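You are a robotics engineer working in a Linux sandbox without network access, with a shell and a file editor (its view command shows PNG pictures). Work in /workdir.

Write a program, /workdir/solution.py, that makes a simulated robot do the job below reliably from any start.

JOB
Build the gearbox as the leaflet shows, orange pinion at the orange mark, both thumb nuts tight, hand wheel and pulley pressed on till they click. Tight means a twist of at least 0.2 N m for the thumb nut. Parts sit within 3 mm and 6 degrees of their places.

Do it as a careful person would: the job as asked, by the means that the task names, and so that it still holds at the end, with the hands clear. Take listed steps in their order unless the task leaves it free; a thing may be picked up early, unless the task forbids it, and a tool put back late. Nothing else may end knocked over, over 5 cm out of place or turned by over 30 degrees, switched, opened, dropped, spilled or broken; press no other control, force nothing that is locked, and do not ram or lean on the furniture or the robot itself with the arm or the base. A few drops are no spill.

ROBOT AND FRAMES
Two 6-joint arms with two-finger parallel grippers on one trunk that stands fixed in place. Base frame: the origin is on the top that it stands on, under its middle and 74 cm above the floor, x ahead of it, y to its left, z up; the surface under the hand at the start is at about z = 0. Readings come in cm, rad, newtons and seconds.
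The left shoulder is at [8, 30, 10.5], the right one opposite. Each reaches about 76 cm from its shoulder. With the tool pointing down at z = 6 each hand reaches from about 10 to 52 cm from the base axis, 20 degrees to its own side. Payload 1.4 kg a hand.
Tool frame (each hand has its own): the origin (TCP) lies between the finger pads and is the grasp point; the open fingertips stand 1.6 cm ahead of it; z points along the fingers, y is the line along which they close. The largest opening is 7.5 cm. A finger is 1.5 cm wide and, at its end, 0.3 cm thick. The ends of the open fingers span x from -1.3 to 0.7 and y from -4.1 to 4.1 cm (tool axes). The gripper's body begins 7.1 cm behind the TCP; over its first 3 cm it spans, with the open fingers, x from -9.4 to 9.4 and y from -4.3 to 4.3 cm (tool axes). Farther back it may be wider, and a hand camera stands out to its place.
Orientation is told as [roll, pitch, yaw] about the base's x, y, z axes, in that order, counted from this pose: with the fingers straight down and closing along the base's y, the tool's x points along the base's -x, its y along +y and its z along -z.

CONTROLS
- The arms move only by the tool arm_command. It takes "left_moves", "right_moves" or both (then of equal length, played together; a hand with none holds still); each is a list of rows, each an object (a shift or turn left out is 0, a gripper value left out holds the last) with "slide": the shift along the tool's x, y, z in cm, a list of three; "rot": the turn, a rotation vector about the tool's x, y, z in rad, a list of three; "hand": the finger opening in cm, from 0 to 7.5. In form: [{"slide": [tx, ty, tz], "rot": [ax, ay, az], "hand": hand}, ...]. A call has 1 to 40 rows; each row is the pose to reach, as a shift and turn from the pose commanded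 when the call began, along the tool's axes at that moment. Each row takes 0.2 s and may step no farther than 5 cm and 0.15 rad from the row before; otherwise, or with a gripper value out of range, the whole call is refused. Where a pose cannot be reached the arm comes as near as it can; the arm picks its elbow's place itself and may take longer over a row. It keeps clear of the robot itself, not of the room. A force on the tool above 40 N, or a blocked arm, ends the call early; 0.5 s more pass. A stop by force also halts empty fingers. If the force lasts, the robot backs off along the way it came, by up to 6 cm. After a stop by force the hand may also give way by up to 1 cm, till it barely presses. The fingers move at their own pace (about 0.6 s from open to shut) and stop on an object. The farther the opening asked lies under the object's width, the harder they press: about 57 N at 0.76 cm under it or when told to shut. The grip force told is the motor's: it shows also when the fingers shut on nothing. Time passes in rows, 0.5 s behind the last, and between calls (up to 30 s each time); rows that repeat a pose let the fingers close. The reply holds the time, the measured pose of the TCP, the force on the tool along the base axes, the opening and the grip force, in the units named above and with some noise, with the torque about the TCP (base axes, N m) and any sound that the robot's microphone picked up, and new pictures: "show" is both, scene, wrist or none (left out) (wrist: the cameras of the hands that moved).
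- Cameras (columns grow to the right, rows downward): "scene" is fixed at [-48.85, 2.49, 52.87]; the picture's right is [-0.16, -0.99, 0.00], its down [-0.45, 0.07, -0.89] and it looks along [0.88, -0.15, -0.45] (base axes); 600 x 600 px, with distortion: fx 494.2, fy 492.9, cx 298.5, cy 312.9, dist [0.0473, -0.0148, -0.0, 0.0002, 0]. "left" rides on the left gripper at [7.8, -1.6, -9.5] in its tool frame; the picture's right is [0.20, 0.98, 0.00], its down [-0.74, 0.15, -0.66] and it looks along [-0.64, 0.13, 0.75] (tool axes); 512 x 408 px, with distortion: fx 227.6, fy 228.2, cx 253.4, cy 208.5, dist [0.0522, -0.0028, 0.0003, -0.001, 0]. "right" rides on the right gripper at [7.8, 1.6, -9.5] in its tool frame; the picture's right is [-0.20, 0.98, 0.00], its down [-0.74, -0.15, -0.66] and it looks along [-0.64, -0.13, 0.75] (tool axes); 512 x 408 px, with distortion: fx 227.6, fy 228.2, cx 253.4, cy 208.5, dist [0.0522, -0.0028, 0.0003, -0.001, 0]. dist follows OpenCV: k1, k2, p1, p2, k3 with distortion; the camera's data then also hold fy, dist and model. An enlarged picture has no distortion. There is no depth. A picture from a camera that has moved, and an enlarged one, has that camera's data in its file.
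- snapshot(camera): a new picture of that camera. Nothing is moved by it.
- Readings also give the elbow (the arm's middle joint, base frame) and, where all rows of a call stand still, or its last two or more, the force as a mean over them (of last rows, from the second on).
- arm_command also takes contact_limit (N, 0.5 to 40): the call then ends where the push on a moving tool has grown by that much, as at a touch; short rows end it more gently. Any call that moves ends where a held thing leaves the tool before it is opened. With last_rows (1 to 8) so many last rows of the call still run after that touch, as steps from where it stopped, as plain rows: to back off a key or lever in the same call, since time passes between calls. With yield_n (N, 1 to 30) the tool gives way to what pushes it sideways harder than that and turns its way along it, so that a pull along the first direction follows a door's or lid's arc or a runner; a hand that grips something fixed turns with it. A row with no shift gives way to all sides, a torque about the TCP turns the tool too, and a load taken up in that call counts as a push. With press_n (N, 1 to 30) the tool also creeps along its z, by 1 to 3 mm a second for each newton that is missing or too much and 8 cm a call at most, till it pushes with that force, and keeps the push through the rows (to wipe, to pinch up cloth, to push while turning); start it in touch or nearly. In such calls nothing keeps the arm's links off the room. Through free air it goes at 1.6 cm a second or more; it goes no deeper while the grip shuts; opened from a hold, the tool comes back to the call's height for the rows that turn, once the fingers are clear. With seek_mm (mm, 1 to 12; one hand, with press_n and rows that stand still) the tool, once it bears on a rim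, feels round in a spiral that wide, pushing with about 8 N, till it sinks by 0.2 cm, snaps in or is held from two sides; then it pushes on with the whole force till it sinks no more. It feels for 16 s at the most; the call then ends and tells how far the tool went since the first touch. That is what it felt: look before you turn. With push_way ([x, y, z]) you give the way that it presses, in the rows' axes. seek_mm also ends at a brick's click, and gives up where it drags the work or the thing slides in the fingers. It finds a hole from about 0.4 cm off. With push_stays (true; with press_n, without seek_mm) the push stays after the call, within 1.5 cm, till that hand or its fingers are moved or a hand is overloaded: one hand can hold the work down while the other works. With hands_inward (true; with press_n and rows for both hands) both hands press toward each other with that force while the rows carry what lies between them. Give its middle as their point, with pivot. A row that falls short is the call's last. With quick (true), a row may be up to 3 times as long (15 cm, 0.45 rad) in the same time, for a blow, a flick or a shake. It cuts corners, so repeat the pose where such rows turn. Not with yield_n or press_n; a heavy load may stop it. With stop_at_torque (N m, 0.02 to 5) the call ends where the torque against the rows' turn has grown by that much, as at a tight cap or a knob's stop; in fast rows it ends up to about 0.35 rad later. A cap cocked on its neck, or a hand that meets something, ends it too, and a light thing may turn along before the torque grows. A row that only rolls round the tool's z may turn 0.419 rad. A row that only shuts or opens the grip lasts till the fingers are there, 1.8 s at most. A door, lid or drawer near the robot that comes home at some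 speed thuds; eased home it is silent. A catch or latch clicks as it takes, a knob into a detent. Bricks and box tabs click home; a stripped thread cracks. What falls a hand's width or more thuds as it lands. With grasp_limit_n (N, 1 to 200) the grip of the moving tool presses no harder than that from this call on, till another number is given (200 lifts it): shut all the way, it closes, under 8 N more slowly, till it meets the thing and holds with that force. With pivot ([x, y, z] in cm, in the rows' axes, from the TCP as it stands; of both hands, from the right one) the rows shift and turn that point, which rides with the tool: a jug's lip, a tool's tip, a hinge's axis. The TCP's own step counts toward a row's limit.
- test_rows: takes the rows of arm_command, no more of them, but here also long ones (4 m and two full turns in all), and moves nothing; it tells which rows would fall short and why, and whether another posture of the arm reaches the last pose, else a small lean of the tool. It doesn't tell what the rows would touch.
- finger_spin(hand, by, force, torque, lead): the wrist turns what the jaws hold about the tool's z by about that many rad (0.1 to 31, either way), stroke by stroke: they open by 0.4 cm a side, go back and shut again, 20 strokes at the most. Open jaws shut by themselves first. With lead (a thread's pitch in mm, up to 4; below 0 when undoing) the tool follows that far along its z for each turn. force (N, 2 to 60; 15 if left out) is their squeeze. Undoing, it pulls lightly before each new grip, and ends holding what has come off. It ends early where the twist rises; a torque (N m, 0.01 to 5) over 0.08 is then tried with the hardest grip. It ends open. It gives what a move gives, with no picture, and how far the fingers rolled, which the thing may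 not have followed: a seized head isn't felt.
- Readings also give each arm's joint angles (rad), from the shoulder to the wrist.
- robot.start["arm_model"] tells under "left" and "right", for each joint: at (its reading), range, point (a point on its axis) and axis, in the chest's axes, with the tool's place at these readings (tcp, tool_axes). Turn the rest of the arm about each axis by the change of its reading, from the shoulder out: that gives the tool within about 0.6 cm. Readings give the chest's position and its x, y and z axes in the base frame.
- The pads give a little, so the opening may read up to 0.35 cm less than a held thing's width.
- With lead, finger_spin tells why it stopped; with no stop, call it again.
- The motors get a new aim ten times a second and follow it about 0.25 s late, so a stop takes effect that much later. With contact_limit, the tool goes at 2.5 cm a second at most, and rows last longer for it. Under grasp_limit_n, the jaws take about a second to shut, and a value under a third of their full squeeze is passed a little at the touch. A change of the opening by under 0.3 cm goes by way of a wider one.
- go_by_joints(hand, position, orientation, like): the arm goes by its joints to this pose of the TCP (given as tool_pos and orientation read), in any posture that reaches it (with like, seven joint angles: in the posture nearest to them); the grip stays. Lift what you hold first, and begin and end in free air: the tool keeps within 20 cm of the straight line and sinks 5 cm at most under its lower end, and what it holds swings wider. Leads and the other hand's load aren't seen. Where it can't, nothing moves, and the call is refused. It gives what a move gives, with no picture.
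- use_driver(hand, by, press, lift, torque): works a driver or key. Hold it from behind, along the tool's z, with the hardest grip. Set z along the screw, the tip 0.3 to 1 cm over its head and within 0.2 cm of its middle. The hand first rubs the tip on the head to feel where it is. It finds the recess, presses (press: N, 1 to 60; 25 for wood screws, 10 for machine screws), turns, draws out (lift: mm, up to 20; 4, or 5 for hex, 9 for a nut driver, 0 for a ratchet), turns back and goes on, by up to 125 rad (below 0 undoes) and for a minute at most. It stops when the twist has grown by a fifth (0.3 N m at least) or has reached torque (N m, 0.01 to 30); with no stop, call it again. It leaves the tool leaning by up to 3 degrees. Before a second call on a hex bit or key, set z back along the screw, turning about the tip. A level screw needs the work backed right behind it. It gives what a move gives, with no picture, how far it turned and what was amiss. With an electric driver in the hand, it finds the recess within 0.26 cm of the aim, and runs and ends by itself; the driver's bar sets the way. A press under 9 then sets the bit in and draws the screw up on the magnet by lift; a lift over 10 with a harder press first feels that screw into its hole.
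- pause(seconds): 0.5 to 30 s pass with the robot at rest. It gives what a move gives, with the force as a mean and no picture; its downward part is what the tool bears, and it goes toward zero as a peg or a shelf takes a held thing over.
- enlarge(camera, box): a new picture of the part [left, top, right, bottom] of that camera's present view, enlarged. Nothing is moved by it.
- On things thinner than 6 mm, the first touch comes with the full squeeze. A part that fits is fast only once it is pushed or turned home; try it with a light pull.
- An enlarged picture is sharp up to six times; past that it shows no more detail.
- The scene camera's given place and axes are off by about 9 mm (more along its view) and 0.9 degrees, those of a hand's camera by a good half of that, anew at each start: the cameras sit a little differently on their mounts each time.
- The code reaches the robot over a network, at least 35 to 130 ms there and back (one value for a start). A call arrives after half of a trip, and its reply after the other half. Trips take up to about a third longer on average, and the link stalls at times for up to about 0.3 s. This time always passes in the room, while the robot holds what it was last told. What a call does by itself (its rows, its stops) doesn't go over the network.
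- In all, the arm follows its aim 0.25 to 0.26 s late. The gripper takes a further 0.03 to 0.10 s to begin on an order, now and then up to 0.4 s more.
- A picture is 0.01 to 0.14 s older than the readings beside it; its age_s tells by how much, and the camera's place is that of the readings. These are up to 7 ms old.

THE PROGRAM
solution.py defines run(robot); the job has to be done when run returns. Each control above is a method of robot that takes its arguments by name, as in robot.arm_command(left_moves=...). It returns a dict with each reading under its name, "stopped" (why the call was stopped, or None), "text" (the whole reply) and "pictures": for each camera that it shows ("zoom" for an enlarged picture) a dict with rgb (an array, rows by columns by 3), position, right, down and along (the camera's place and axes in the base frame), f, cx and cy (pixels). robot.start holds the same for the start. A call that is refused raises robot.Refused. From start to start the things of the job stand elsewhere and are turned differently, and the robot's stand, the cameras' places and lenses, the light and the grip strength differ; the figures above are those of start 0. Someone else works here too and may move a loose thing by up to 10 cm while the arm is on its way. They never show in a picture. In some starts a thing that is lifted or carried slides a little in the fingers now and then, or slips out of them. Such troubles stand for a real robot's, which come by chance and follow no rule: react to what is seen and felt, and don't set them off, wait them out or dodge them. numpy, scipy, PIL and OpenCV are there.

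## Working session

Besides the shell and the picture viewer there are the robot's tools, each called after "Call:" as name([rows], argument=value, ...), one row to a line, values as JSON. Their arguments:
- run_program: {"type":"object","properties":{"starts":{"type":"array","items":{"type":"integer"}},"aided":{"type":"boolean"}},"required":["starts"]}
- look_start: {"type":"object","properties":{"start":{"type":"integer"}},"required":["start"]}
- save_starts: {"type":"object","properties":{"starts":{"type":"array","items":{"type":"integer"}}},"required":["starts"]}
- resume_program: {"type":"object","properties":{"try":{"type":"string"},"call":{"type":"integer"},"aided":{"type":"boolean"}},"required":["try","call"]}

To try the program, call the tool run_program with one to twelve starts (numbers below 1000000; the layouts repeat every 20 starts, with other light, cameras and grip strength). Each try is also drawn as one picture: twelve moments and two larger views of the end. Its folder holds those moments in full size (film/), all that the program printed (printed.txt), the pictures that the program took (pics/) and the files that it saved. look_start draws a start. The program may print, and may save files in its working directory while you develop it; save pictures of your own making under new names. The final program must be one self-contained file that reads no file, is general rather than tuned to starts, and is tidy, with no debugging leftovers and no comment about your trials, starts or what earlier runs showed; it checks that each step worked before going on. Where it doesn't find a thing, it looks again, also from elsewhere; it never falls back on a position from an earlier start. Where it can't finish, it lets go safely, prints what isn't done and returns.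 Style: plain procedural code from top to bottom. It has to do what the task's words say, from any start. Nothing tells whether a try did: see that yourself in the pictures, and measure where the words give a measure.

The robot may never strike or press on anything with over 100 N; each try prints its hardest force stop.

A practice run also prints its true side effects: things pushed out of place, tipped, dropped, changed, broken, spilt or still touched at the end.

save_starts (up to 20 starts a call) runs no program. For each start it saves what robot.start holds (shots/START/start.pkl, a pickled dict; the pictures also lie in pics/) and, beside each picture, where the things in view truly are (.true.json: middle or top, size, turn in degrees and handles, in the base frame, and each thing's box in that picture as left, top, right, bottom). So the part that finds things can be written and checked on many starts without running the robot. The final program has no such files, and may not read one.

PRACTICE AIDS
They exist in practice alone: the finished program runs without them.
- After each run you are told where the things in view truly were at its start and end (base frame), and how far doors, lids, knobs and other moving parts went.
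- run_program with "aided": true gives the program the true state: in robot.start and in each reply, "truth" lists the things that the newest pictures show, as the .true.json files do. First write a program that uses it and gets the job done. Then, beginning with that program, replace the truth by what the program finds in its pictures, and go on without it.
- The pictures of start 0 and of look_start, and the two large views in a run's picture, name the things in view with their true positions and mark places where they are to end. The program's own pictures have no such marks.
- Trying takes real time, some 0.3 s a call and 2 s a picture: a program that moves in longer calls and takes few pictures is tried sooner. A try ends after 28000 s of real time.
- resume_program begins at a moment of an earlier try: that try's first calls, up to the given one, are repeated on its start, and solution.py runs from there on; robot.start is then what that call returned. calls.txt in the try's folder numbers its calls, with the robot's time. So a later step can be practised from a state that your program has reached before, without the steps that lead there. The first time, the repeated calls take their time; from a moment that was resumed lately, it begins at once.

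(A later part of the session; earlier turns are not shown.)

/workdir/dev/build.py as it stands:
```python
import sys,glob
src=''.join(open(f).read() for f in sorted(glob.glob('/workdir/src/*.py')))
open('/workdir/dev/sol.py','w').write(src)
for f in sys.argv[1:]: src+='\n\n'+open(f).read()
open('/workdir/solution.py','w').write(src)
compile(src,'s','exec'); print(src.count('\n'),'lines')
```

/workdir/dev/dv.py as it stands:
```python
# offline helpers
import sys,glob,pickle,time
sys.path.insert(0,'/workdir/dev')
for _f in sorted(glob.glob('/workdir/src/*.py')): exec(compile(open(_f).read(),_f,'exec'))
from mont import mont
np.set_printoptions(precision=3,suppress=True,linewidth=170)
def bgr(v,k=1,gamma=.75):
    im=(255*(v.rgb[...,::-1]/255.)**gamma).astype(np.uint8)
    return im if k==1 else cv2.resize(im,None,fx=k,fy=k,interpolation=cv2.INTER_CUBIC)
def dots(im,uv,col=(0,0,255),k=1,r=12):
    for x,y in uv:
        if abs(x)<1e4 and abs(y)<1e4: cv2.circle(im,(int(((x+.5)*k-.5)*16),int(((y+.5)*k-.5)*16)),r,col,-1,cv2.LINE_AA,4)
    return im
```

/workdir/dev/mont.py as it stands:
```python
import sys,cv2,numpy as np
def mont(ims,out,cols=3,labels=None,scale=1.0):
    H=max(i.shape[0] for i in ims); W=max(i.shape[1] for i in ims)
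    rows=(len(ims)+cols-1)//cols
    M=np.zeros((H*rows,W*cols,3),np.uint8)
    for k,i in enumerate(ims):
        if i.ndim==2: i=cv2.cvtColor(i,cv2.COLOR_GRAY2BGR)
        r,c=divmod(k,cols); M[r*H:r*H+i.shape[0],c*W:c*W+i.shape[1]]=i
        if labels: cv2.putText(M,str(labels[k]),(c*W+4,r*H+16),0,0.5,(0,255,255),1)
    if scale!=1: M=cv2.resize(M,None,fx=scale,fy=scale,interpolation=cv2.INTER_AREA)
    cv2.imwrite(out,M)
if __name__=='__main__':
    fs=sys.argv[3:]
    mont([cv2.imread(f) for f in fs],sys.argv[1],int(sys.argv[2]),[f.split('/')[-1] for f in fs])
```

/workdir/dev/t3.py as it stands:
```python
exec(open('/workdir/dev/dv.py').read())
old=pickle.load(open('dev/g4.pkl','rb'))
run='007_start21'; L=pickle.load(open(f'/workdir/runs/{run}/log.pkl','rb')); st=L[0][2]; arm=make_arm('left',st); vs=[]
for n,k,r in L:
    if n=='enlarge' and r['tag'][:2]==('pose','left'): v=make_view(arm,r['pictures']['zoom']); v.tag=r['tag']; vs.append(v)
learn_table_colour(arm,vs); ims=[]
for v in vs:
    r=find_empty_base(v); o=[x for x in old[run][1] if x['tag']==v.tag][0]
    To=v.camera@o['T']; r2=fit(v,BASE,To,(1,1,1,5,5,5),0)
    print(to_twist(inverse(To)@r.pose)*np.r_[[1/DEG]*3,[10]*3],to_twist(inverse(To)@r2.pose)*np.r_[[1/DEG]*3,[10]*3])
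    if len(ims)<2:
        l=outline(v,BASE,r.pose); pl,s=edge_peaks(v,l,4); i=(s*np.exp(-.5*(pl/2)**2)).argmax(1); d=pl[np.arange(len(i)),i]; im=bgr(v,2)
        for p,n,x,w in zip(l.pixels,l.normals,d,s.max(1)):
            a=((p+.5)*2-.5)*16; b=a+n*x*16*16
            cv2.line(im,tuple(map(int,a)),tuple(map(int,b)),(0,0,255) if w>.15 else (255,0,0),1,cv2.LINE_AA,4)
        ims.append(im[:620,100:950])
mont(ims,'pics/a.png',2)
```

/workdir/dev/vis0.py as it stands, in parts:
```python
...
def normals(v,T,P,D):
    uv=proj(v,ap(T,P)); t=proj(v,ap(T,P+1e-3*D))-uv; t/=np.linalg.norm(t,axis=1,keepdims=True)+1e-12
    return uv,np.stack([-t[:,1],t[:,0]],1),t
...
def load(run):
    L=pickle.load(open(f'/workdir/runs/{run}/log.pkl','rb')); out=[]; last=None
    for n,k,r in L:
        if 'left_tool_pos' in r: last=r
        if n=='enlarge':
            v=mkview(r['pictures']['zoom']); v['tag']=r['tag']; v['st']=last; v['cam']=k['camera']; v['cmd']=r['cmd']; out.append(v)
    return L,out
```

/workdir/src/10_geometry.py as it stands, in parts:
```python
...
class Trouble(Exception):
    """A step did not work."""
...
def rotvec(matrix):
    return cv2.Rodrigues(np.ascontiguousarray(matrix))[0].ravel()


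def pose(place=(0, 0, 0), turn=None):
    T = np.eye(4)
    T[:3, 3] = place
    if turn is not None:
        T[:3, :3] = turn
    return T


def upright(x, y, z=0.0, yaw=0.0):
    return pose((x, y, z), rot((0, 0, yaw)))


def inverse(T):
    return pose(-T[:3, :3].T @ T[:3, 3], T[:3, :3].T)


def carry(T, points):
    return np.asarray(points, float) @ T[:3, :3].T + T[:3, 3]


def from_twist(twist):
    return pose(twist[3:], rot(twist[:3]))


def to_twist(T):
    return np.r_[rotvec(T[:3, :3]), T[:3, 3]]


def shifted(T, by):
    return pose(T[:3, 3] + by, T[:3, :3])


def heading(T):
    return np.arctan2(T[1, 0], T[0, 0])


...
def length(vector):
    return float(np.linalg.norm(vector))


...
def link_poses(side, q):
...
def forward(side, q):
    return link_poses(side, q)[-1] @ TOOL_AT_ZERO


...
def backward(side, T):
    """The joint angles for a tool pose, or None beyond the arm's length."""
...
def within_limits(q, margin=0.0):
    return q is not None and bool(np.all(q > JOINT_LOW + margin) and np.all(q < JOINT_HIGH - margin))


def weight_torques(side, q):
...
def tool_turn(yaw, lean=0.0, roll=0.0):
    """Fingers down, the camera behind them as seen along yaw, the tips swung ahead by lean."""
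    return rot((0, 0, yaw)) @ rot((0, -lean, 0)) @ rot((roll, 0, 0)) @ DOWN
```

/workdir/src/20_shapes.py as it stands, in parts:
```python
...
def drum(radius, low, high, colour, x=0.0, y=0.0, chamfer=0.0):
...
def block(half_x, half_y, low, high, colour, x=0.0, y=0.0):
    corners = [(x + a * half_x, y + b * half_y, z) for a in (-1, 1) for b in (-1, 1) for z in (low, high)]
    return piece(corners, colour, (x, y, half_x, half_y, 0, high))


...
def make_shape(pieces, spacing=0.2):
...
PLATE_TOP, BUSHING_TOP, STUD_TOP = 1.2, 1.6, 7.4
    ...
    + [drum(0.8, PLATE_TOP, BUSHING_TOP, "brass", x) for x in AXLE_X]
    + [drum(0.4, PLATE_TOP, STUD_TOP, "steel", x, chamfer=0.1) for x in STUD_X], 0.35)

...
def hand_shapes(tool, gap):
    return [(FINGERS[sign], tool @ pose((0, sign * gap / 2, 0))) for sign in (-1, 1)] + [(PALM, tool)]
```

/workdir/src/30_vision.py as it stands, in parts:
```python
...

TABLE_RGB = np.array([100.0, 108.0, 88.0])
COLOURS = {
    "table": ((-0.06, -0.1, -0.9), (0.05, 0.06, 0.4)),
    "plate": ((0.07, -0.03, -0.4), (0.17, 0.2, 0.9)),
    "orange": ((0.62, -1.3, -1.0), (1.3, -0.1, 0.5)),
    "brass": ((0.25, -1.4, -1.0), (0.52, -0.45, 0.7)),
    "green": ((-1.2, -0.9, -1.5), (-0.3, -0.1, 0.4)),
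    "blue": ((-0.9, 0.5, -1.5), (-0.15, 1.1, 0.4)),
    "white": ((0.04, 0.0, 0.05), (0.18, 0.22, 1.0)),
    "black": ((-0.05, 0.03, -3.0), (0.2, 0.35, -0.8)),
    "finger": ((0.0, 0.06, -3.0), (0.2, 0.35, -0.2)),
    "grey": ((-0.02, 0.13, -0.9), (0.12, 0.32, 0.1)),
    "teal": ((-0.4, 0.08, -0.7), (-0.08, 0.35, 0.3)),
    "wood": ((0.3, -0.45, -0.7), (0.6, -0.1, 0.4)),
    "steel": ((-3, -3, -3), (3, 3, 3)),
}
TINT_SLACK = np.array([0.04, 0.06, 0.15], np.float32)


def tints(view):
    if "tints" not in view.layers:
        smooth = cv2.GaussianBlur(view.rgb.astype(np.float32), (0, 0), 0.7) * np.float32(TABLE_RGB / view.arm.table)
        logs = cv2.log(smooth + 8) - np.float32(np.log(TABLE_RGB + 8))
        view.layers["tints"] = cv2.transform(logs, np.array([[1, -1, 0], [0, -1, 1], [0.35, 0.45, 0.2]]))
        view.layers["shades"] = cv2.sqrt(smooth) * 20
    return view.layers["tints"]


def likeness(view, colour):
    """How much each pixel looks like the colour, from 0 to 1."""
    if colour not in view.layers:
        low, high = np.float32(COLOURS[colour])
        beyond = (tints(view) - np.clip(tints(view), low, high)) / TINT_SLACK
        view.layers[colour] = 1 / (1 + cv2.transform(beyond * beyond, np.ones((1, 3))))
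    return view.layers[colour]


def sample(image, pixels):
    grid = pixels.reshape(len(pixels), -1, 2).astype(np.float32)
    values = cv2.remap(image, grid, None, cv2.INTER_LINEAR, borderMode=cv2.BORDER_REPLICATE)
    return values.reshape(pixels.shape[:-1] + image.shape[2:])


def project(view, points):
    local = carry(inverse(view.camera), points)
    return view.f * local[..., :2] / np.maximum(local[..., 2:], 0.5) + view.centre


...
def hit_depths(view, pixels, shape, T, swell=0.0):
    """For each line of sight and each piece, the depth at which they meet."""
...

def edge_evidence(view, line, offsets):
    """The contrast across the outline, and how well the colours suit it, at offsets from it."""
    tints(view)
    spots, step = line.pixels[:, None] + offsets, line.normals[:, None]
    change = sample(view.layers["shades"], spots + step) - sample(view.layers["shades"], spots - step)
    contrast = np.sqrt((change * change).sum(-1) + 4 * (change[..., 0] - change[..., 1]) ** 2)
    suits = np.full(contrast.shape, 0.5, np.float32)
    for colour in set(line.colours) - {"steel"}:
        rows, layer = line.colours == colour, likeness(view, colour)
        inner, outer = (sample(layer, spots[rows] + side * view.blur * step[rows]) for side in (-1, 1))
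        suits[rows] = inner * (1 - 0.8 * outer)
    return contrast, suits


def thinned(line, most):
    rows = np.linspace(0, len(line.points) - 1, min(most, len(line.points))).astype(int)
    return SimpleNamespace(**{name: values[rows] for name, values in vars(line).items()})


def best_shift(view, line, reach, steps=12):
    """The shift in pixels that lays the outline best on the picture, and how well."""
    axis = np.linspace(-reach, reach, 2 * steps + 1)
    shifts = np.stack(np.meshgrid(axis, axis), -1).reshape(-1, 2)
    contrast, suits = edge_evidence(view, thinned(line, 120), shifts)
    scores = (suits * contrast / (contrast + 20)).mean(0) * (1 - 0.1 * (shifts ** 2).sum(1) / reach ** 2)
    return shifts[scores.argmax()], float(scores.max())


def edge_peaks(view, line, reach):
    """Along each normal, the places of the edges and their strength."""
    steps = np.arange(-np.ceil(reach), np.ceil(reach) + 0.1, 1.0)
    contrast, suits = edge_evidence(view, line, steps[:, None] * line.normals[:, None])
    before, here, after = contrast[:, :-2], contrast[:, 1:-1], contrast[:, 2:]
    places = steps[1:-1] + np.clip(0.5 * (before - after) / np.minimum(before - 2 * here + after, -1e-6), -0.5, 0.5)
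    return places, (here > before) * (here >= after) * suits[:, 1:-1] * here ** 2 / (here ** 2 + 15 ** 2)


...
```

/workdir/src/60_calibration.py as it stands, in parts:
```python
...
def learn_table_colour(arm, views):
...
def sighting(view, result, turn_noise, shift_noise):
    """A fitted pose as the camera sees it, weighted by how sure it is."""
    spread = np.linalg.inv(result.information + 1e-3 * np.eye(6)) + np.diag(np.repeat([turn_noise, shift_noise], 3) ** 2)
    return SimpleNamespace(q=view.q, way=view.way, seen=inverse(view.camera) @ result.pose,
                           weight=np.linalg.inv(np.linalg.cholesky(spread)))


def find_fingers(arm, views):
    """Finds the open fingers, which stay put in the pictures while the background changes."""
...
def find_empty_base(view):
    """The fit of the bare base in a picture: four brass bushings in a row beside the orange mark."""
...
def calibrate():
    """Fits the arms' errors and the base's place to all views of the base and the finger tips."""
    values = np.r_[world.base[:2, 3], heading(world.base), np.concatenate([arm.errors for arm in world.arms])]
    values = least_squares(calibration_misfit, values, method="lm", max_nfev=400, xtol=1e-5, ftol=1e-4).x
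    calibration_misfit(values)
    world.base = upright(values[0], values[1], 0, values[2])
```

View /workdir/pics/a.png

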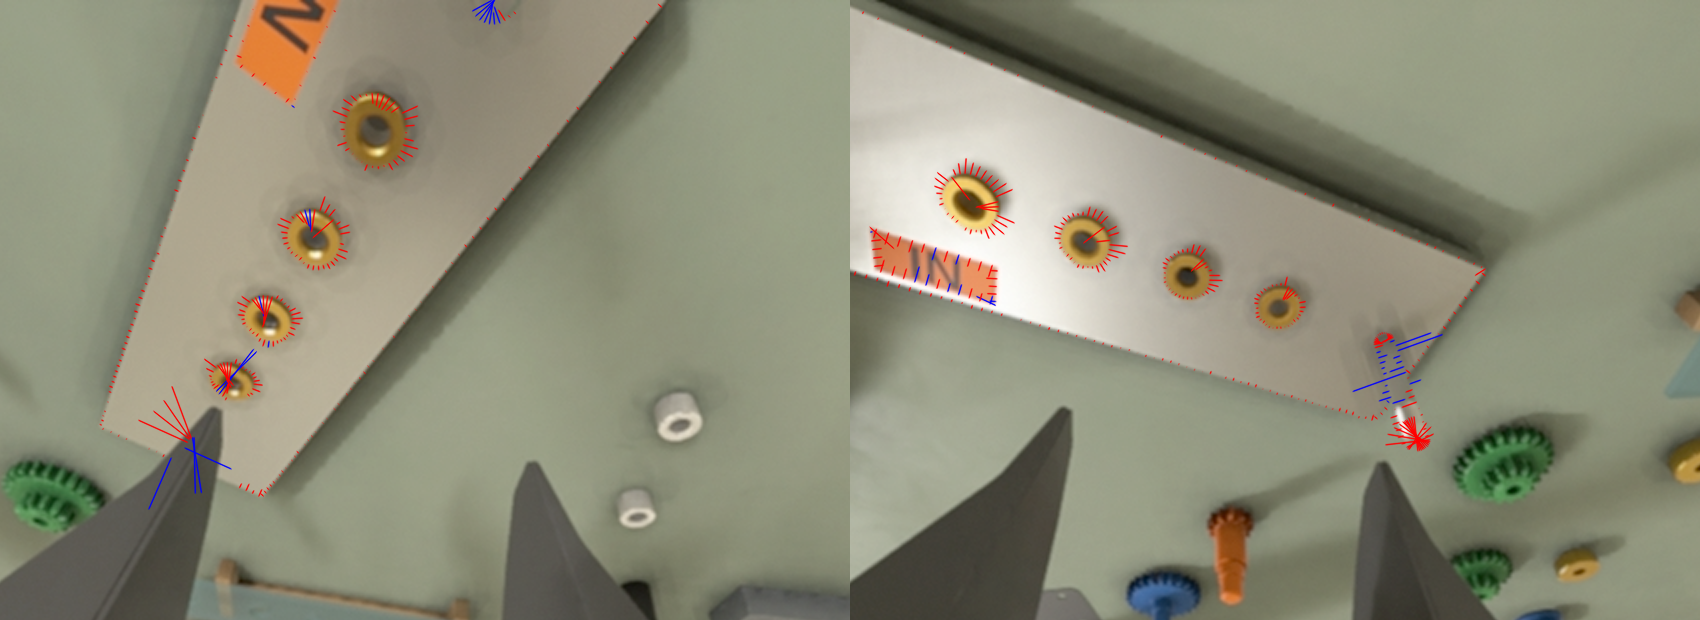

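```bash
cd /workdir && python3 - <<'E'
s=open('src/30_vision.py').read()
i=s.index("TABLE_RGB ="); j=s.index("def likeness")
s=s[:i]+'''TABLE_RGB = np.array([100.0, 108.0, 88.0])
COLOURS = {
    "table": ((-0.06, -0.1, -0.9), (0.05, 0.06, 0.4)),
    "plate": ((0.07, -0.03, -0.4), (0.17, 0.2, 0.9)),
    "orange": ((0.5, -1.3, -1.0), (1.3, -0.1, 0.7)),
    "brass": ((0.22, -1.4, -1.0), (0.52, -0.35, 0.8)),
    "green": ((-1.2, -0.9, -1.5), (-0.3, -0.1, 0.4)),
    "blue": ((-0.9, 0.5, -1.5), (-0.15, 1.1, 0.4)),
    "white": ((0.04, 0.0, 0.05), (0.18, 0.22, 1.0)),
    "black": ((-0.05, 0.03, -3.0), (0.2, 0.35, -0.8)),
    "finger": ((0.0, 0.06, -3.0), (0.2, 0.35, -0.2)),
    "grey": ((-0.02, 0.13, -0.9), (0.12, 0.32, 0.1)),
    "teal": ((-0.4, 0.08, -0.7), (-0.08, 0.35, 0.3)),
    "wood": ((0.3, -0.45, -0.7), (0.6, -0.1, 0.4)),
}
TINT_SLACK = np.array([0.04, 0.06, 0.15], np.float32)
# The mixes of red, green and blue that rise at the edge of a coloured thing, but not at a shadow's.
EDGE_MIXES = {"orange": (1.3, -1.0, -0.3), "brass": (0.7, 0.4, -1.25), "green": (-1.4, 1.9, -0.7),
              "blue": (-1.0, -0.2, 1.35), "teal": (-2.6, 0.8, 2.0)}


def shades(view):
    if "shades" not in view.layers:
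        view.layers["shades"] = cv2.GaussianBlur(np.float32(view.rgb * (TABLE_RGB / view.arm.table)), (0, 0), 0.7)
    return view.layers["shades"]


def tints(view):
    if "tints" not in view.layers:
        logs = cv2.log(shades(view) + 8) - np.float32(np.log(TABLE_RGB + 8))
        view.layers["tints"] = cv2.transform(logs, np.array([[1, -1, 0], [0, -1, 1], [0.35, 0.45, 0.2]]))
    return view.layers["tints"]


'''+s[j:]
i=s.index("def edge_evidence"); j=s.index("def thinned")
s=s[:i]+'''def edge_evidence(view, line, offsets):
    """The contrast across the outline, and how well the colours suit it, at offsets from it."""
    spots, step = line.pixels[:, None] + offsets, line.normals[:, None]
    change = sample(shades(view), spots - step) - sample(shades(view), spots + step)
    contrast = np.sqrt((change * change).sum(-1) + 4 * (change[..., 0] - change[..., 1]) ** 2)
    suits = np.full(contrast.shape, 0.5, np.float32)
    for colour in set(line.colours) & set(COLOURS):
        rows, layer = line.colours == colour, likeness(view, colour)
        inner, outer = (sample(layer, spots[rows] + side * view.blur * step[rows]) for side in (-1, 1))
        suits[rows] = inner * (1 - 0.8 * outer)
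        if colour in EDGE_MIXES:
            contrast[rows] = np.maximum(change[rows] @ np.float32(EDGE_MIXES[colour]), 0)
    return contrast, suits


'''+s[j:]
s=s.replace("here ** 2 + 15 ** 2","here ** 2 + 12 ** 2").replace("contrast + 20","contrast + 15")
open('src/30_vision.py','w').write(s)
s=open('src/20_shapes.py').read().replace('drum(0.4, PLATE_TOP, STUD_TOP, "steel", x, chamfer=0.1)','drum(0.38, PLATE_TOP, 7.15, "steel", x, chamfer=0.1)'); open('src/20_shapes.py','w').write(s)
E
python3 dev/t3.py;  python3 dev/t1.py | grep fit
```

```text
[-0.187 -0.188  0.015  0.224 -0.026 -0.329] [-0.187 -0.184  0.016  0.219 -0.027 -0.323]
[ 0.347  0.102 -0.039 -0.036 -0.072 -0.083] [ 0.345  0.102 -0.039 -0.037 -0.073 -0.085]
[ 0.286  0.119 -0.115 -0.146  0.138  0.268] [ 0.282  0.106 -0.106 -0.121  0.126  0.237]
[ 0.102 -0.046  0.049  0.133 -0.03  -0.483] [ 0.097 -0.042  0.049  0.131 -0.031 -0.48 ]
[ 0.097 -0.116  0.014  0.011 -0.104 -0.25 ] [ 0.088 -0.11   0.009  0.013 -0.107 -0.252]
[-0.513  0.054  0.066  0.028 -0.098 -0.166] [-0.532  0.065  0.068  0.019 -0.107 -0.144]
[-0.082  0.046 -0.067  0.095  0.053  0.042] [-0.096  0.05  -0.069  0.097  0.05   0.041]
[-0.248 -0.075  0.049  0.195 -0.135 -0.504] [-0.255 -0.061  0.046  0.182 -0.133 -0.476]
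[-0.294 -0.238 -0.006  0.038 -0.089 -0.311] [-0.303 -0.233 -0.007  0.034 -0.09  -0.3  ]
[-0.246 -0.02   0.067  0.044 -0.083 -0.033] [-0.248 -0.012  0.072  0.037 -0.09  -0.018]
   fit [0.23 0.25 0.14 0.26 0.34 0.59] held out [ 0.05 -0.03  0.12  0.05 -0.09  0.08] [0.08 0.07 0.12 0.4  0.24 0.13]
   fit [0. 0. 0. 0. 0. 0.] held out [-0.18  0.24 -0.04 -2.7   2.09 -3.14] [0.08 0.09 0.12 0.37 0.63 0.11]
   fit [0.21 0.21 0.12 0.46 0.3  0.68] held out [-0.02  0.22  0.05 -0.41  0.42 -0.8 ] [0.07 0.1  0.1  0.39 0.33 0.68]
   fit [0.09 0.02 0.17 0.9  0.21 0.11] held out [-0.1   0.    0.07  1.27 -0.27  0.26] [0.07 0.06 0.1  0.54 0.31 0.29]
   fit [0.21 0.2  0.16 0.59 0.45 0.48] held out [ 0.23 -0.28 -0.03 -0.04 -0.18  0.31] [0.1  0.1  0.11 0.57 0.5  0.35]
   fit [0.21 0.15 0.12 0.56 0.31 0.16] held out [ 0.09  0.38  0.05 -0.7   1.3   0.23] [0.08 0.05 0.13 0.55 0.29 0.15]
   fit [0.18 0.2  0.02 0.22 0.32 0.51] held out [-0.15 -0.28 -0.51  2.11 -0.6   0.65] [0.09 0.07 0.09 0.56 0.27 0.69]
   fit [0.29 0.16 0.25 0.74 0.3  0.5 ] held out [ 0.02  0.18  0.24 -0.57 -0.21  0.55] [0.06 0.05 0.13 0.69 0.26 0.19]
```

```bash
cd /workdir && cat > src/40_arms.py <<'E'


# ----------------------------------------------------------------------------------------- arms
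# An arm's errors hold, for its six joints each, the offset, the sag under load and the slack,
# and then how its camera sits against the given mount. Friction leaves a joint behind its aim, at
# one or the other side of a band, according to the way it went last.

BAND = np.array([0.58, 1.86, 1.68, 1.43, 1.03, 1.4]) * DEG
BAND_MIDDLE = np.array([0, 0, -0.32, 0.15, 0.06, 0]) * DEG
ERROR_SIZES = np.r_[[3 * DEG] * 6, [0.3 * DEG] * 6, [0.15 * DEG] * 6, [0.6 * DEG] * 3, 0.5, 0.5, 1.0]
PICTURE_SIZE = np.array([512, 408])

world = SimpleNamespace()


def read_tool(reply, side):
    roll, pitch, yaw = reply[side + "_orientation"]
    return pose(reply[side + "_tool_pos"], rot((0, 0, yaw)) @ rot((0, pitch, 0)) @ rot((roll, 0, 0)) @ DOWN)


def given_camera(picture):
    left, _, right = np.linalg.svd(np.stack([picture["right"], picture["down"], picture["along"]], 1))
    return pose(picture["position"], left @ right)


def make_arm(side, start):
    tool, picture = read_tool(start, side), start["pictures"][side]
    q = backward(side, tool)
    return SimpleNamespace(
        side=side, q=q, aim=q.copy(), home=q.copy(), way=np.zeros(6), band=BAND.copy(), errors=np.zeros(24),
        gap=start[side + "_finger_gap"], mount=inverse(tool) @ given_camera(picture), table=TABLE_RGB,
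        lens=(picture["f"], np.array([picture["cx"], picture["cy"]]), picture["dist"][0]),
        fingers=None, base_views=[], held=None, grip=None)


def note_readings(reply):
    for arm in world.arms:
        q = backward(arm.side, read_tool(reply, arm.side))
        arm.q, arm.gap = arm.q if q is None else q, reply[arm.side + "_finger_gap"]
    return reply


def joint_errors(arm, q, way):
    return arm.errors[:6] + arm.errors[6:12] * weight_torques(arm.side, q) + arm.errors[12:18] * way


def true_joints(arm):
    return arm.q + joint_errors(arm, arm.q, arm.way)


def tool_at(arm, q, way):
    return forward(arm.side, q + joint_errors(arm, q, way))


def tool_now(arm):
    return forward(arm.side, true_joints(arm))


def joints_for(arm, T, margin=0.0):
    """The true joint angles for a tool pose, or None if it is out of reach."""
    joints = backward(arm.side, T)
    return joints if joints is not None and within_limits(joints - arm.errors[:6], margin) else None


def camera_in_tool(arm):
    return arm.mount @ from_twist(arm.errors[18:])


def place_view(view):
    """Sets a picture's tool and camera poses by the arm's present calibration."""
    view.tool = tool_at(view.arm, view.q, view.way)
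    view.camera = view.tool @ camera_in_tool(view.arm)
    return view


def make_view(arm, picture):
    q = backward(arm.side, given_camera(picture) @ inverse(arm.mount))
    return place_view(SimpleNamespace(
        arm=arm, rgb=picture["rgb"], f=picture["f"], centre=np.array([picture["cx"], picture["cy"]]), layers={},
        q=arm.q if q is None else q, way=arm.way.copy(), gap=arm.gap, blur=2.0 + 0.3 * picture["f"] / arm.lens[0]))


def look(arm, points=None, margin=1.0):
    """A picture from the hand's camera, enlarged round the points with a margin in cm."""
    low, high = np.zeros(2), PICTURE_SIZE
    if points is not None:
        f, centre, bulge = arm.lens
        local = carry(inverse(tool_now(arm) @ camera_in_tool(arm)), points)
        depths = np.maximum(local[:, 2:], 3.0)
        flat = np.clip(local[:, :2] / depths, -1.2, 1.2)
        pixels = centre + f * flat * (1 + bulge * (flat * flat).sum(1, keepdims=True))
        first, last = np.clip([(pixels - f * margin / depths).min(0), (pixels + f * margin / depths).max(0)], 0, PICTURE_SIZE)
        size = PICTURE_SIZE * np.clip(((last - first) / PICTURE_SIZE).max(), 0.28, 1)
        low = np.clip((first + last - size) / 2, 0, PICTURE_SIZE - size)
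        high = low + size
    box = [int(value) for value in (*low, *high)]
    return make_view(arm, world.robot.enlarge(camera=arm.side, box=box)["pictures"]["zoom"])


def send(arm, aims, gap=None, **options):
    """One command through these joint aims."""
    origin, rows = inverse(forward(arm.side, arm.aim)), []
    for aim in aims:
        twist = to_twist(origin @ forward(arm.side, aim))
        rows.append({"slide": twist[3:].tolist(), "rot": twist[:3].tolist()})
        if gap is not None:
            rows[-1]["hand"] = float(np.clip(gap, 0, WIDEST))
    reply = note_readings(world.robot.arm_command(**{arm.side + "_moves": rows}, **options))
    arm.aim = aims[-1]
    if reply["stopped"] or "press_n" in options:
        arm.aim, arm.way = arm.q + BAND_MIDDLE, np.zeros(6)
    return reply


def follow(arm, path, gap=None, rest=1, touching=False, **options):
    """Moves through true joint angles, each aim set ahead by the friction."""
    first, first_way = true_joints(arm), arm.way
    joints, way, aims, ways = first, arm.way, [], []
    for goal in list(path) + [path[-1]] * rest:
        moving = np.abs(goal - joints) > 0.03 * DEG
        way, joints = np.where(moving, np.sign(goal - joints), way), np.where(moving, goal, joints)
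        aims.append(joints - joint_errors(arm, joints - arm.errors[:6], way) + BAND_MIDDLE + way * arm.band / 2)
        ways.append(way)
    for rows in np.array_split(np.arange(len(aims)), 1 + len(aims) // 28):
        arm.way = ways[rows[-1]]
        reply = send(arm, [aims[row] for row in rows], gap, **options)
        if reply["stopped"]:
            return reply
    if not touching and "press_n" not in options:
        if np.abs(joints - first).max() < 4 * DEG:
            overshoot = (true_joints(arm) - joints) * way * (way * first_way < 0)
            arm.band = np.clip(arm.band - 0.6 * overshoot, 0.5 * BAND, 1.6 * BAND)
        arm.aim = arm.q + BAND_MIDDLE + way * arm.band / 2
    return reply


def between(A, B, share):
    return pose(A[:3, 3] + share * (B[:3, 3] - A[:3, 3]), rot(share * rotvec(B[:3, :3] @ A[:3, :3].T)) @ A[:3, :3])


def slide_to(arm, T, pace=1.5, **options):
    """Moves the tool straight to a pose, by so many cm a row."""
    start = tool_now(arm)
    twist = to_twist(inverse(start) @ T)
    count = int(np.ceil(max(length(twist[3:]) / pace, length(twist[:3]) / 0.08, 1)))
    path = [joints_for(arm, between(start, T, (row + 1) / count), -0.03) for row in range(count)]
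    if any(joints is None for joints in path):
        raise Trouble("a pose is out of reach")
    return follow(arm, path, **options)


def settle(arm, T, within=0.04, **options):
    """Slides to a pose in free air and corrects until the readings agree."""
    for _ in range(3):
        reply = slide_to(arm, T, **options)
        if reply["stopped"]:
            raise Trouble("the hand was stopped: " + str(reply["stopped"]))
        if length(carry(tool_now(arm), (0, 0, 2)) - carry(T, (0, 0, 2))) < within:
            break


def set_fingers(arm, gap, **options):
    return send(arm, [arm.aim] * 2, gap, **options)
E
cat > src/50_room.py <<'E'


# ----------------------------------------------------------------------------- keeping clear
# The arms are covered with balls (x, y, z, radius). What stands on the table is a set of columns,
# the leaflets and the wall are boards.

def finger_balls():
    balls = []
    for z in np.r_[np.arange(1.6, -1.5, -0.4), np.arange(-1.6, -4.7, -0.75)]:
        thick = np.interp(-z, (-1.6, 0, 1.5, 4.6), (0.3, 0.8, 1.6, 2.6))
        far = np.interp(-z, (-1.6, 1.2, 4.6), (-0.6, -2.7, -5.0))
        for x in np.linspace(far, 0.7, int(np.ceil((0.7 - far) / 0.55)) + 1):
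            balls += [(x, y, z, 0) for y in np.linspace(0, thick, 2 + int(thick / 1.2))]
    return np.array(balls)


FINGER_BALLS = finger_balls()
BODY_BALLS = np.array([(x, y, -5.5, 0.8) for x in np.linspace(-8.7, 0.5, 9) for y in np.linspace(-5.2, 5.2, 9)]
                      + [(-4.4, 0, -10.5, 5.0), (-4.4, 0, -16, 4.0), (3, 0, -11.5, 2.8)])
LINK_BALLS = ((0, (0, 0, 8), 6.0), (1, (2, 0, 15), 5.0), (1, (2, 0, 22), 5.0), (1, (2, 0, 30), 5.0), (1, (2, 0, 37), 5.5),
              (2, (8, 0, 42), 5.0), (2, (14, 0, 43), 4.5), (2, (20, 0, 43), 4.5), (3, (26.5, 0, 43), 4.5),
              (3, (31.5, 0, 41), 4.0), (3, (31.5, 0, 36), 4.0))
POLE = np.array([0, 0, 0, 0, 5.0, 80, 0])


def hand_balls(arm, gap, load=True):
    """The balls of the hand and of what it holds, in the tool frame."""
    finger = FINGER_BALLS + (0, gap / 2, 0, 0)
    balls = [finger, finger * (1, -1, 1, 1), BODY_BALLS, [(8.3, arm.mount[1, 3], -11, 2.2)]]
    if load and arm.held:
        points = carry(arm.grip, arm.held.kind.hull)
        balls.append(np.c_[points, np.zeros(len(points))])
    return np.vstack(balls)


def moved_balls(T, balls):
    return np.c_[carry(T, balls[:, :3]), balls[:, 3]]


def link_balls(arm, joints):
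    links = link_poses(arm.side, joints)
    return np.array([(*carry(links[link], middle), radius) for link, middle, radius in LINK_BALLS])


def placed_columns(shape, T):
    """A shape's columns where it stands, each with its heading as a seventh number."""
    tops = carry(T, shape.columns[:, [0, 1, 5]])
    return np.c_[tops[:, :2], shape.columns[:, 2:5], tops[:, 2], np.full(len(tops), heading(T))]


def all_columns(skip=()):
    fixed = [POLE] + [(*stand[:2], 3.6, 10, 0, 2.2, 0) for stand in STANDS.values()]
    things = [thing for thing in world.things if thing.state != "held" and not any(thing is other for other in skip)]
    return np.vstack(fixed + [placed_columns(thing.kind.shape, thing.pose) for thing in things])


def column_gaps(balls, columns):
    away = balls[:, None, :2] - columns[:, :2]
    cos, sin = np.cos(columns[:, 6]), np.sin(columns[:, 6])
    along = np.maximum(np.abs(away[..., 0] * cos + away[..., 1] * sin) - columns[:, 2], 0)
    across = np.maximum(np.abs(away[..., 1] * cos - away[..., 0] * sin) - columns[:, 3], 0)
    flat, up = np.hypot(along, across) - columns[:, 4] - 1e-3, balls[:, 2:3] - columns[:, 5]
    return np.where((flat > 0) & (up > 0), np.hypot(flat, up), np.where(flat > -2e-3, np.maximum(flat, up), up)) - balls[:, 3:]


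def board_gap(balls):
    least = 99.0
    for board in world.boards:
        local = carry(inverse(board.pose), balls[:, :3])
        front = (-local[:, 1] + local[:, 2] * np.tan(board.lean)) * np.cos(board.lean)
        outside = np.c_[np.abs(local[:, 0]) - board.half, np.maximum(front, local[:, 1] - 20), local[:, 2] - board.height]
        gaps = np.linalg.norm(np.maximum(outside, 0), axis=1) + np.minimum(outside.max(1), 0)
        least = min(least, (gaps - balls[:, 3]).min())
    return least


def room_at(arm, joints, hand, columns):
    """The least gap between the arm and the room in this posture, and the hand's lowest point."""
    balls = moved_balls(forward(arm.side, joints), hand)
    middle, low = balls[:, :2].mean(0), (balls[:, 2] - balls[:, 3]).min()
    reach = np.hypot(columns[:, 2], columns[:, 3]) + columns[:, 4] + 22
    near = columns[(np.linalg.norm(columns[:, :2] - middle, axis=1) < reach) & (columns[:, 5] > low - 3)]
    whole = np.vstack([balls[::5], balls[balls[:, 3] > 1], link_balls(arm, joints)[1:]])
    gaps = [3.0, board_gap(whole) - 0.6, column_gaps(whole, POLE[None]).min() - 0.5]
    if len(near):
        gaps.append(column_gaps(balls[balls[:, 2] - balls[:, 3] < near[:, 5].max() + 3], near).min(initial=3.0))
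    own_foot = np.array([[*STANDS[arm.side][:2], 0, 0, 6.5, 17, 0]])
    gaps.append(column_gaps(balls[::3], own_foot).min())
    return min(gaps), low


def arm_balls(arm, joints):
    hand = np.array([(0, 0, -1, 4.5), (-4, 0, -6, 6.5), (-4.4, 0, -13, 5), (7, 0, -11, 4)])
    return np.vstack([link_balls(arm, joints), moved_balls(forward(arm.side, joints), hand)])


def gap_between(first, second):
    return (np.linalg.norm(first[:, None, :3] - second[:, :3], axis=2) - first[:, 3:] - second[:, 3]).min()


def other_arm(arm):
    return world.arms[arm is world.arms[0]]


# ----------------------------------------------------------------------------------- travelling

def raised(arm, T, height):
    """The joints that put the tool above its pose at a height, leaning as far as that needs."""
    wrist = carry(T, WRIST_IN_TOOL) - STANDS[arm.side]
    outward = np.array([wrist[0], wrist[1], 0]) / length(wrist[:2])
    for lean in np.arange(0, 61, 6) * DEG:
        turn = rot(np.cross(outward, (0, 0, lean))) @ T[:3, :3]
        joints = joints_for(arm, pose((*T[:2, 3], max(height, T[2, 3])), turn), 0.02)
        if joints is not None:
            return joints
    return None


def tucked(arm, swing, reach=18.0, height=18.0):
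    """The joints of the arm drawn in and swung to a bearing."""
    return joints_for(arm, pose(STANDS[arm.side] + (reach * np.cos(swing), reach * np.sin(swing), height), tool_turn(swing, 0.12)))


def paced(arm, corners):
    """Rows along straight legs in joint space, starting and ending gently."""
    marks = [0.0]
    for a, b in zip(corners, corners[1:]):
        poses = [forward(arm.side, a + share * (b - a)) for share in np.linspace(0, 1, 5)]
        steps = np.array([to_twist(inverse(A) @ B) for A, B in zip(poses, poses[1:])]) * 4
        marks.append(marks[-1] + 1e-3 + max(np.linalg.norm(steps[:, 3:], axis=1).max() / 3.2,
                                            np.linalg.norm(steps[:, :3], axis=1).max() / 0.1, np.abs(b - a).max() / 0.13))
    speeds = np.r_[0.35, 0.7, np.ones(max(0, int(np.ceil(marks[-1] - 2.1)))), 0.7, 0.35]
    along = np.cumsum(speeds) / speeds.sum() * marks[-1]
    return np.array([np.interp(along, marks, column) for column in np.array(corners).T]).T


def route(arm, goal, gap):
    """A way to the goal that keeps clear, or None."""
    start, hand, columns = true_joints(arm), hand_balls(arm, max(gap, arm.gap)), all_columns()
    other = arm_balls(other_arm(arm), true_joints(other_arm(arm)))
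    ends = [forward(arm.side, joints) for joints in (start, goal)]
    rooms = [room_at(arm, joints, hand, columns) for joints in (start, goal)]
    apart = [gap_between(arm_balls(arm, joints), other) for joints in (start, goal)]
    options = [[start, goal]]
    for height in (13, 17):
        up, down = (raised(arm, T, height) for T in ends)
        inner = [tucked(arm, joints[0]) for joints in (start, goal)]
        options += [[start, up, down, goal], [start, up, inner[0], down, goal], [start, up, inner[1], down, goal],
                    [start, up, *inner, down, goal]]
    for corners in options:
        if any(joints is None for joints in corners):
            continue
        path = paced(arm, corners)
        for joints in path[::-1]:
            room, low = room_at(arm, joints, hand, columns)
            distances = [length((forward(arm.side, joints) - T)[:2, 3]) for T in ends]
            wanted = min(1.2, *(gap_there - 0.2 + 0.3 * d for (gap_there, _), d in zip(rooms, distances)))
            floor = min(7.5, *(low_there - 0.5 + 0.6 * max(0, d - 3) for (_, low_there), d in zip(rooms, distances)))
            if room < wanted or low < floor or gap_between(arm_balls(arm, joints), other) < min(2.0, apart[0] - 0.5):
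                break
        else:
            return path
    return None


def make_way(arm, goal):
    """Draws the other arm in and swings it aside, if it is near this arm's goal."""
    other, here = other_arm(arm), true_joints(arm)
    needed = np.vstack([arm_balls(arm, here + share * (goal - here)) for share in (0.25, 0.5, 0.75, 1)])
    if gap_between(needed, arm_balls(other, true_joints(other))) > 5:
        return
    hand, columns, choices = hand_balls(other, other.gap), all_columns(), []
    for swing in np.arange(-120, 121, 15) * DEG:
        joints = tucked(other, swing, 16)
        if joints is not None and room_at(other, joints, hand, columns)[0] > 2:
            spare = min(12.0, gap_between(needed, arm_balls(other, joints)))
            choices.append((3 * abs(swing - other.home[0]) - spare, joints))
    for _, joints in sorted(choices, key=lambda choice: choice[0]):
        path = route(other, joints, other.gap)
        if path is not None:
            follow(other, path)
            return


def travel(arm, goal, gap=None):
    """Moves through free air to true joint angles."""
    if goal is None:
        raise Trouble("a pose is out of reach")
    make_way(arm, goal)
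    path = route(arm, goal, arm.gap if gap is None else gap)
    if path is None:
        raise Trouble("there is no clear way")
    reply = follow(arm, path, gap)
    if reply["stopped"] or np.abs(true_joints(arm) - goal).max() > 3 * DEG:
        raise Trouble("the arm did not arrive: " + str(reply["stopped"]))


def viewpoints(arm, point, distances, yaws=(0, -35, 35, -70, 70), rolls=(0,), lowest=8.5):
    """Clear postures that have the point in the camera's view, above the fingers."""
    bearing = np.arctan2(*(point - STANDS[arm.side])[1::-1])
    mount, hand, columns = camera_in_tool(arm), hand_balls(arm, WIDEST), all_columns()
    for distance in distances:
        sight = carry(mount, distance * np.array([0, -0.35, 0.94]))
        for lean in (0, 12, 24, 36, 48):
            for yaw in yaws:
                for roll in rolls:
                    turn = tool_turn(bearing + yaw * DEG, lean * DEG, roll * DEG)
                    joints = joints_for(arm, pose(point - turn @ sight, turn), 0.06)
                    if joints is not None:
                        room, low = room_at(arm, joints, hand, columns)
                        if room > 2 and low > lowest:
                            yield joints
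E
cat >> src/60_calibration.py <<'E'


def shows_base(arm, joints):
    """Whether the base's bushings and mark would be in plain view in this posture."""
    tool = forward(arm.side, joints)
    view = SimpleNamespace(camera=tool @ camera_in_tool(arm), f=arm.lens[0], centre=arm.lens[1])
    pixels = project(view, carry(world.base.pose, [(-9, -3.5, 1.2), (-9, 2, 1.2), (8, -2, 1.2), (8, 2, 1.2), (0, 0, 1.2)]))
    hidden = any((hit_depths(view, pixels, shape, T, 0.2) < np.inf).any() for shape, T in hand_shapes(tool, WIDEST))
    return not hidden and np.all((pixels > 20) & (pixels < PICTURE_SIZE - 20))


def study_base(arm, count=8):
    """Looks at the bare base from postures as unlike as can be, and calibrates by it."""
    middle = carry(world.base.pose, (0, 0, PLATE_TOP))
    choices = [joints for joints in viewpoints(arm, middle, (20, 25, 31), rolls=(0, -14, 14)) if shows_base(arm, joints)]
    if not choices:
        return []
    spread = np.array(choices) * (3, 1.5, 1.5, 1.5, 2, 0.8)
    chosen = [int(np.linalg.norm(spread - np.median(spread, 0), axis=1).argmin())]
    while len(chosen) < min(count, len(choices)):
        chosen.append(int(np.linalg.norm(spread[:, None] - spread[chosen], axis=2).min(1).argmax()))
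    views = []
    while chosen:
        nearest = min(chosen, key=lambda index: np.abs(choices[index] - arm.q).max())
        chosen.remove(nearest)
        try:
            travel(arm, choices[nearest], WIDEST)
        except Trouble:
            continue
        views.append(look(arm))
        result = find_empty_base(views[-1])
        if result:
            arm.base_views.append(sighting(views[-1], result, 0.08 * DEG, 0.025))
            if len(arm.base_views) < 3:
                calibrate()
    return views
E
python3 - <<'E'
s=open('/workdir/src/60_calibration.py').read()
s=s.replace("values = np.r_[world.base[:2, 3], heading(world.base),","values = np.r_[world.base.pose[:2, 3], heading(world.base.pose),").replace("    world.base = upright(values[0]","    world.base.pose = upright(values[0]")
open('/workdir/src/60_calibration.py','w').write(s)
E
cat > dev/hook.py <<'E'
# ---- dev only
import pickle, time, os, sys
np.set_printoptions(precision=2,suppress=True,linewidth=200)
_n=[0]; _calls=[0]; _t=[0]
def say(*a): print('[%d %.0fs]'%(_calls[0],_t[0]),*a,flush=True)
def dlog(*a): print('[%d %.0fs]'%(_calls[0],_t[0]),*a,file=open('dlog.txt','a'))
class Tap:
    def __init__(s,r): s.r=r; s.Refused=r.Refused; s.start=r.start
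    def __getattr__(s,name):
        f=getattr(s.r,name)
        def g(**k):
            r=f(**k); _calls[0]+=1; _t[0]=r.get('time',_t[0]); world.last=r
            if r.get('truth'): world.truth=r['truth']
            return r
        return g
def keep(view,tag,**extra):
    """saves a view with its calibration for offline work"""
    os.makedirs('v',exist_ok=True); d={k:v for k,v in vars(view).items() if k not in('arm','layers')}
    d['arm']=SimpleNamespace(side=view.arm.side,table=view.arm.table,errors=view.arm.errors.copy(),mount=view.arm.mount,lens=view.arm.lens)
    d.update(extra,tag=tag); _n[0]+=1
    d['rgb']=cv2.imencode('.png',np.uint8(view.rgb))[1]
    pickle.dump(d,open('v/%04d_%s.pkl'%(_n[0],tag.replace(' ','_')),'wb'))
E
cat >> dev/dv.py <<'E'
def loadv(pat):
    out=[]
    for f in sorted(glob.glob('/workdir/runs/'+pat+'.pkl')):
        d=pickle.load(open(f,'rb')); d['rgb']=cv2.imdecode(d['rgb'],1); out.append(SimpleNamespace(layers={},file=f,**d))
    return out
E
cat > dev/x1.py <<'E'
def crude(t):
    s=t['size']; return SimpleNamespace(name=t['name'],shape=make_shape([block(s[0]/2,s[1]/2,0,t['foot_top_z'][1],'x')],5))
def run(robot):
    world.robot=Tap(robot); st=robot.start; world.arms=[make_arm(h,st) for h in('left','right')]; world.boards=[]
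    TR={(t['name'],round(t['centre'][0]),round(t['centre'][1])):t for t in st['truth']}
    B=[t for t in st['truth'] if t['name']=='gearbox base'][0]
    for s,L in pickle.load(open('/workdir/dev/lay.pkl','rb')).items():
        if ('gearbox base',round(B['centre'][0]),round(B['centre'][1])) in L: TR.update(L)
    world.things=[SimpleNamespace(kind=crude(t),pose=upright(*t['centre'][:2],0,t['yaw']*DEG),state='loose') for t in TR.values() if t['name']!='gearbox base']
    world.base=SimpleNamespace(kind=SimpleNamespace(name='base',shape=BASE),pose=upright(*B['centre'][:2],0,B['yaw']*DEG),state='loose'); world.things.append(world.base)
    c=[t for t in world.things if 'cover' in t.kind.name][0]; P=c.pose
    if carry(inverse(P),world.base.pose[:3,3])[1]>0: P=P@upright(0,0,0,np.pi)
    world.boards=[SimpleNamespace(pose=P@pose((0,4.5,0)),half=30,lean=20*DEG,height=30)]
    for arm in world.arms:
        t=time.process_time(); vs=study_base(arm); learn_table_colour(arm,vs); find_fingers(arm,vs); calibrate()
        for v in vs: keep(place_view(v),'base',base=world.base.pose)
        say(arm.side,len(vs),len(arm.base_views),'cpu %.1f'%(time.process_time()-t),arm.errors[:21]/DEG,arm.errors[21:],arm.band/DEG)
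        E=np.array([to_twist(inverse(world.base.pose)@tool_at(arm,v.q,v.way)@camera_in_tool(arm)@v.seen)*np.r_[[1/DEG]*3,[10]*3] for v in arm.base_views]); say(E.std(0))
    for arm in world.arms:
        # fine positioning against vision
        b=world.base.pose; bear=np.arctan2(*(b[:3,3]-STANDS[arm.side])[1::-1])
        for lean in (0,10,20,30,40):
            T=pose(b[:3,3]+(0,0,10.5),tool_turn(bear,lean*DEG))
            if joints_for(arm,shifted(T,(0,0,2)),.05) is not None: break
        travel(arm,joints_for(arm,T)); rng=np.random.default_rng(0); S=BASE; 
        for k in range(16):
            G=shifted(T,rng.normal(0,.12,3)); slide_to(arm,G); e1=(tool_now(arm)-G)[:3,3]*10
            v=look(arm,carry(b,[(-9,-4,1),(9,4,1),(-9,4,1),(9,-4,1)])); r=fit(v,BASE,b,(.002,.002,.01,.3,.3,.3),.3); keep(v,'fine',base=b)
            dlog(arm.side,arm.way,'read err',e1,'pic-read',(v.tool-tool_now(arm))[:3,3]*10,'seen',(r.pose-b)[:3,3]*10,arm.band/DEG)
        for x in (-10.2,10.2):
            p=carry(b,(x,0,6))
            for j in list(viewpoints(arm,p,(15,17,20),yaws=(0,)))[:1]:
                travel(arm,j); keep(look(arm,[p],3),'stud',base=b)
    seen=set()
    for t in world.things[:-1]:
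        n=t.kind.name
        if n in seen: continue
        seen.add(n); p=t.pose[:3,3]+(0,0,1); arm=min(world.arms,key=lambda a:length(p-STANDS[a.side])); big='cover' in n or 'axle' in n
        js=list(viewpoints(arm,p,(24,28) if big else (16,18,21),lowest=7))
        if not js: say('no view',n); continue
        for j in (js[0],max(js,key=lambda j:abs(j-js[0]).sum()),js[len(js)//3]):
            try: travel(arm,j)
            except Trouble as e: say(n,e); continue
            keep(look(arm,[p],13 if big else 3.5),n,guess=t.pose); keep(look(arm),'full')
    say('cpu',time.process_time())
E
python3 dev/build.py dev/hook.py dev/x1.py
```

```text
982 lines
```

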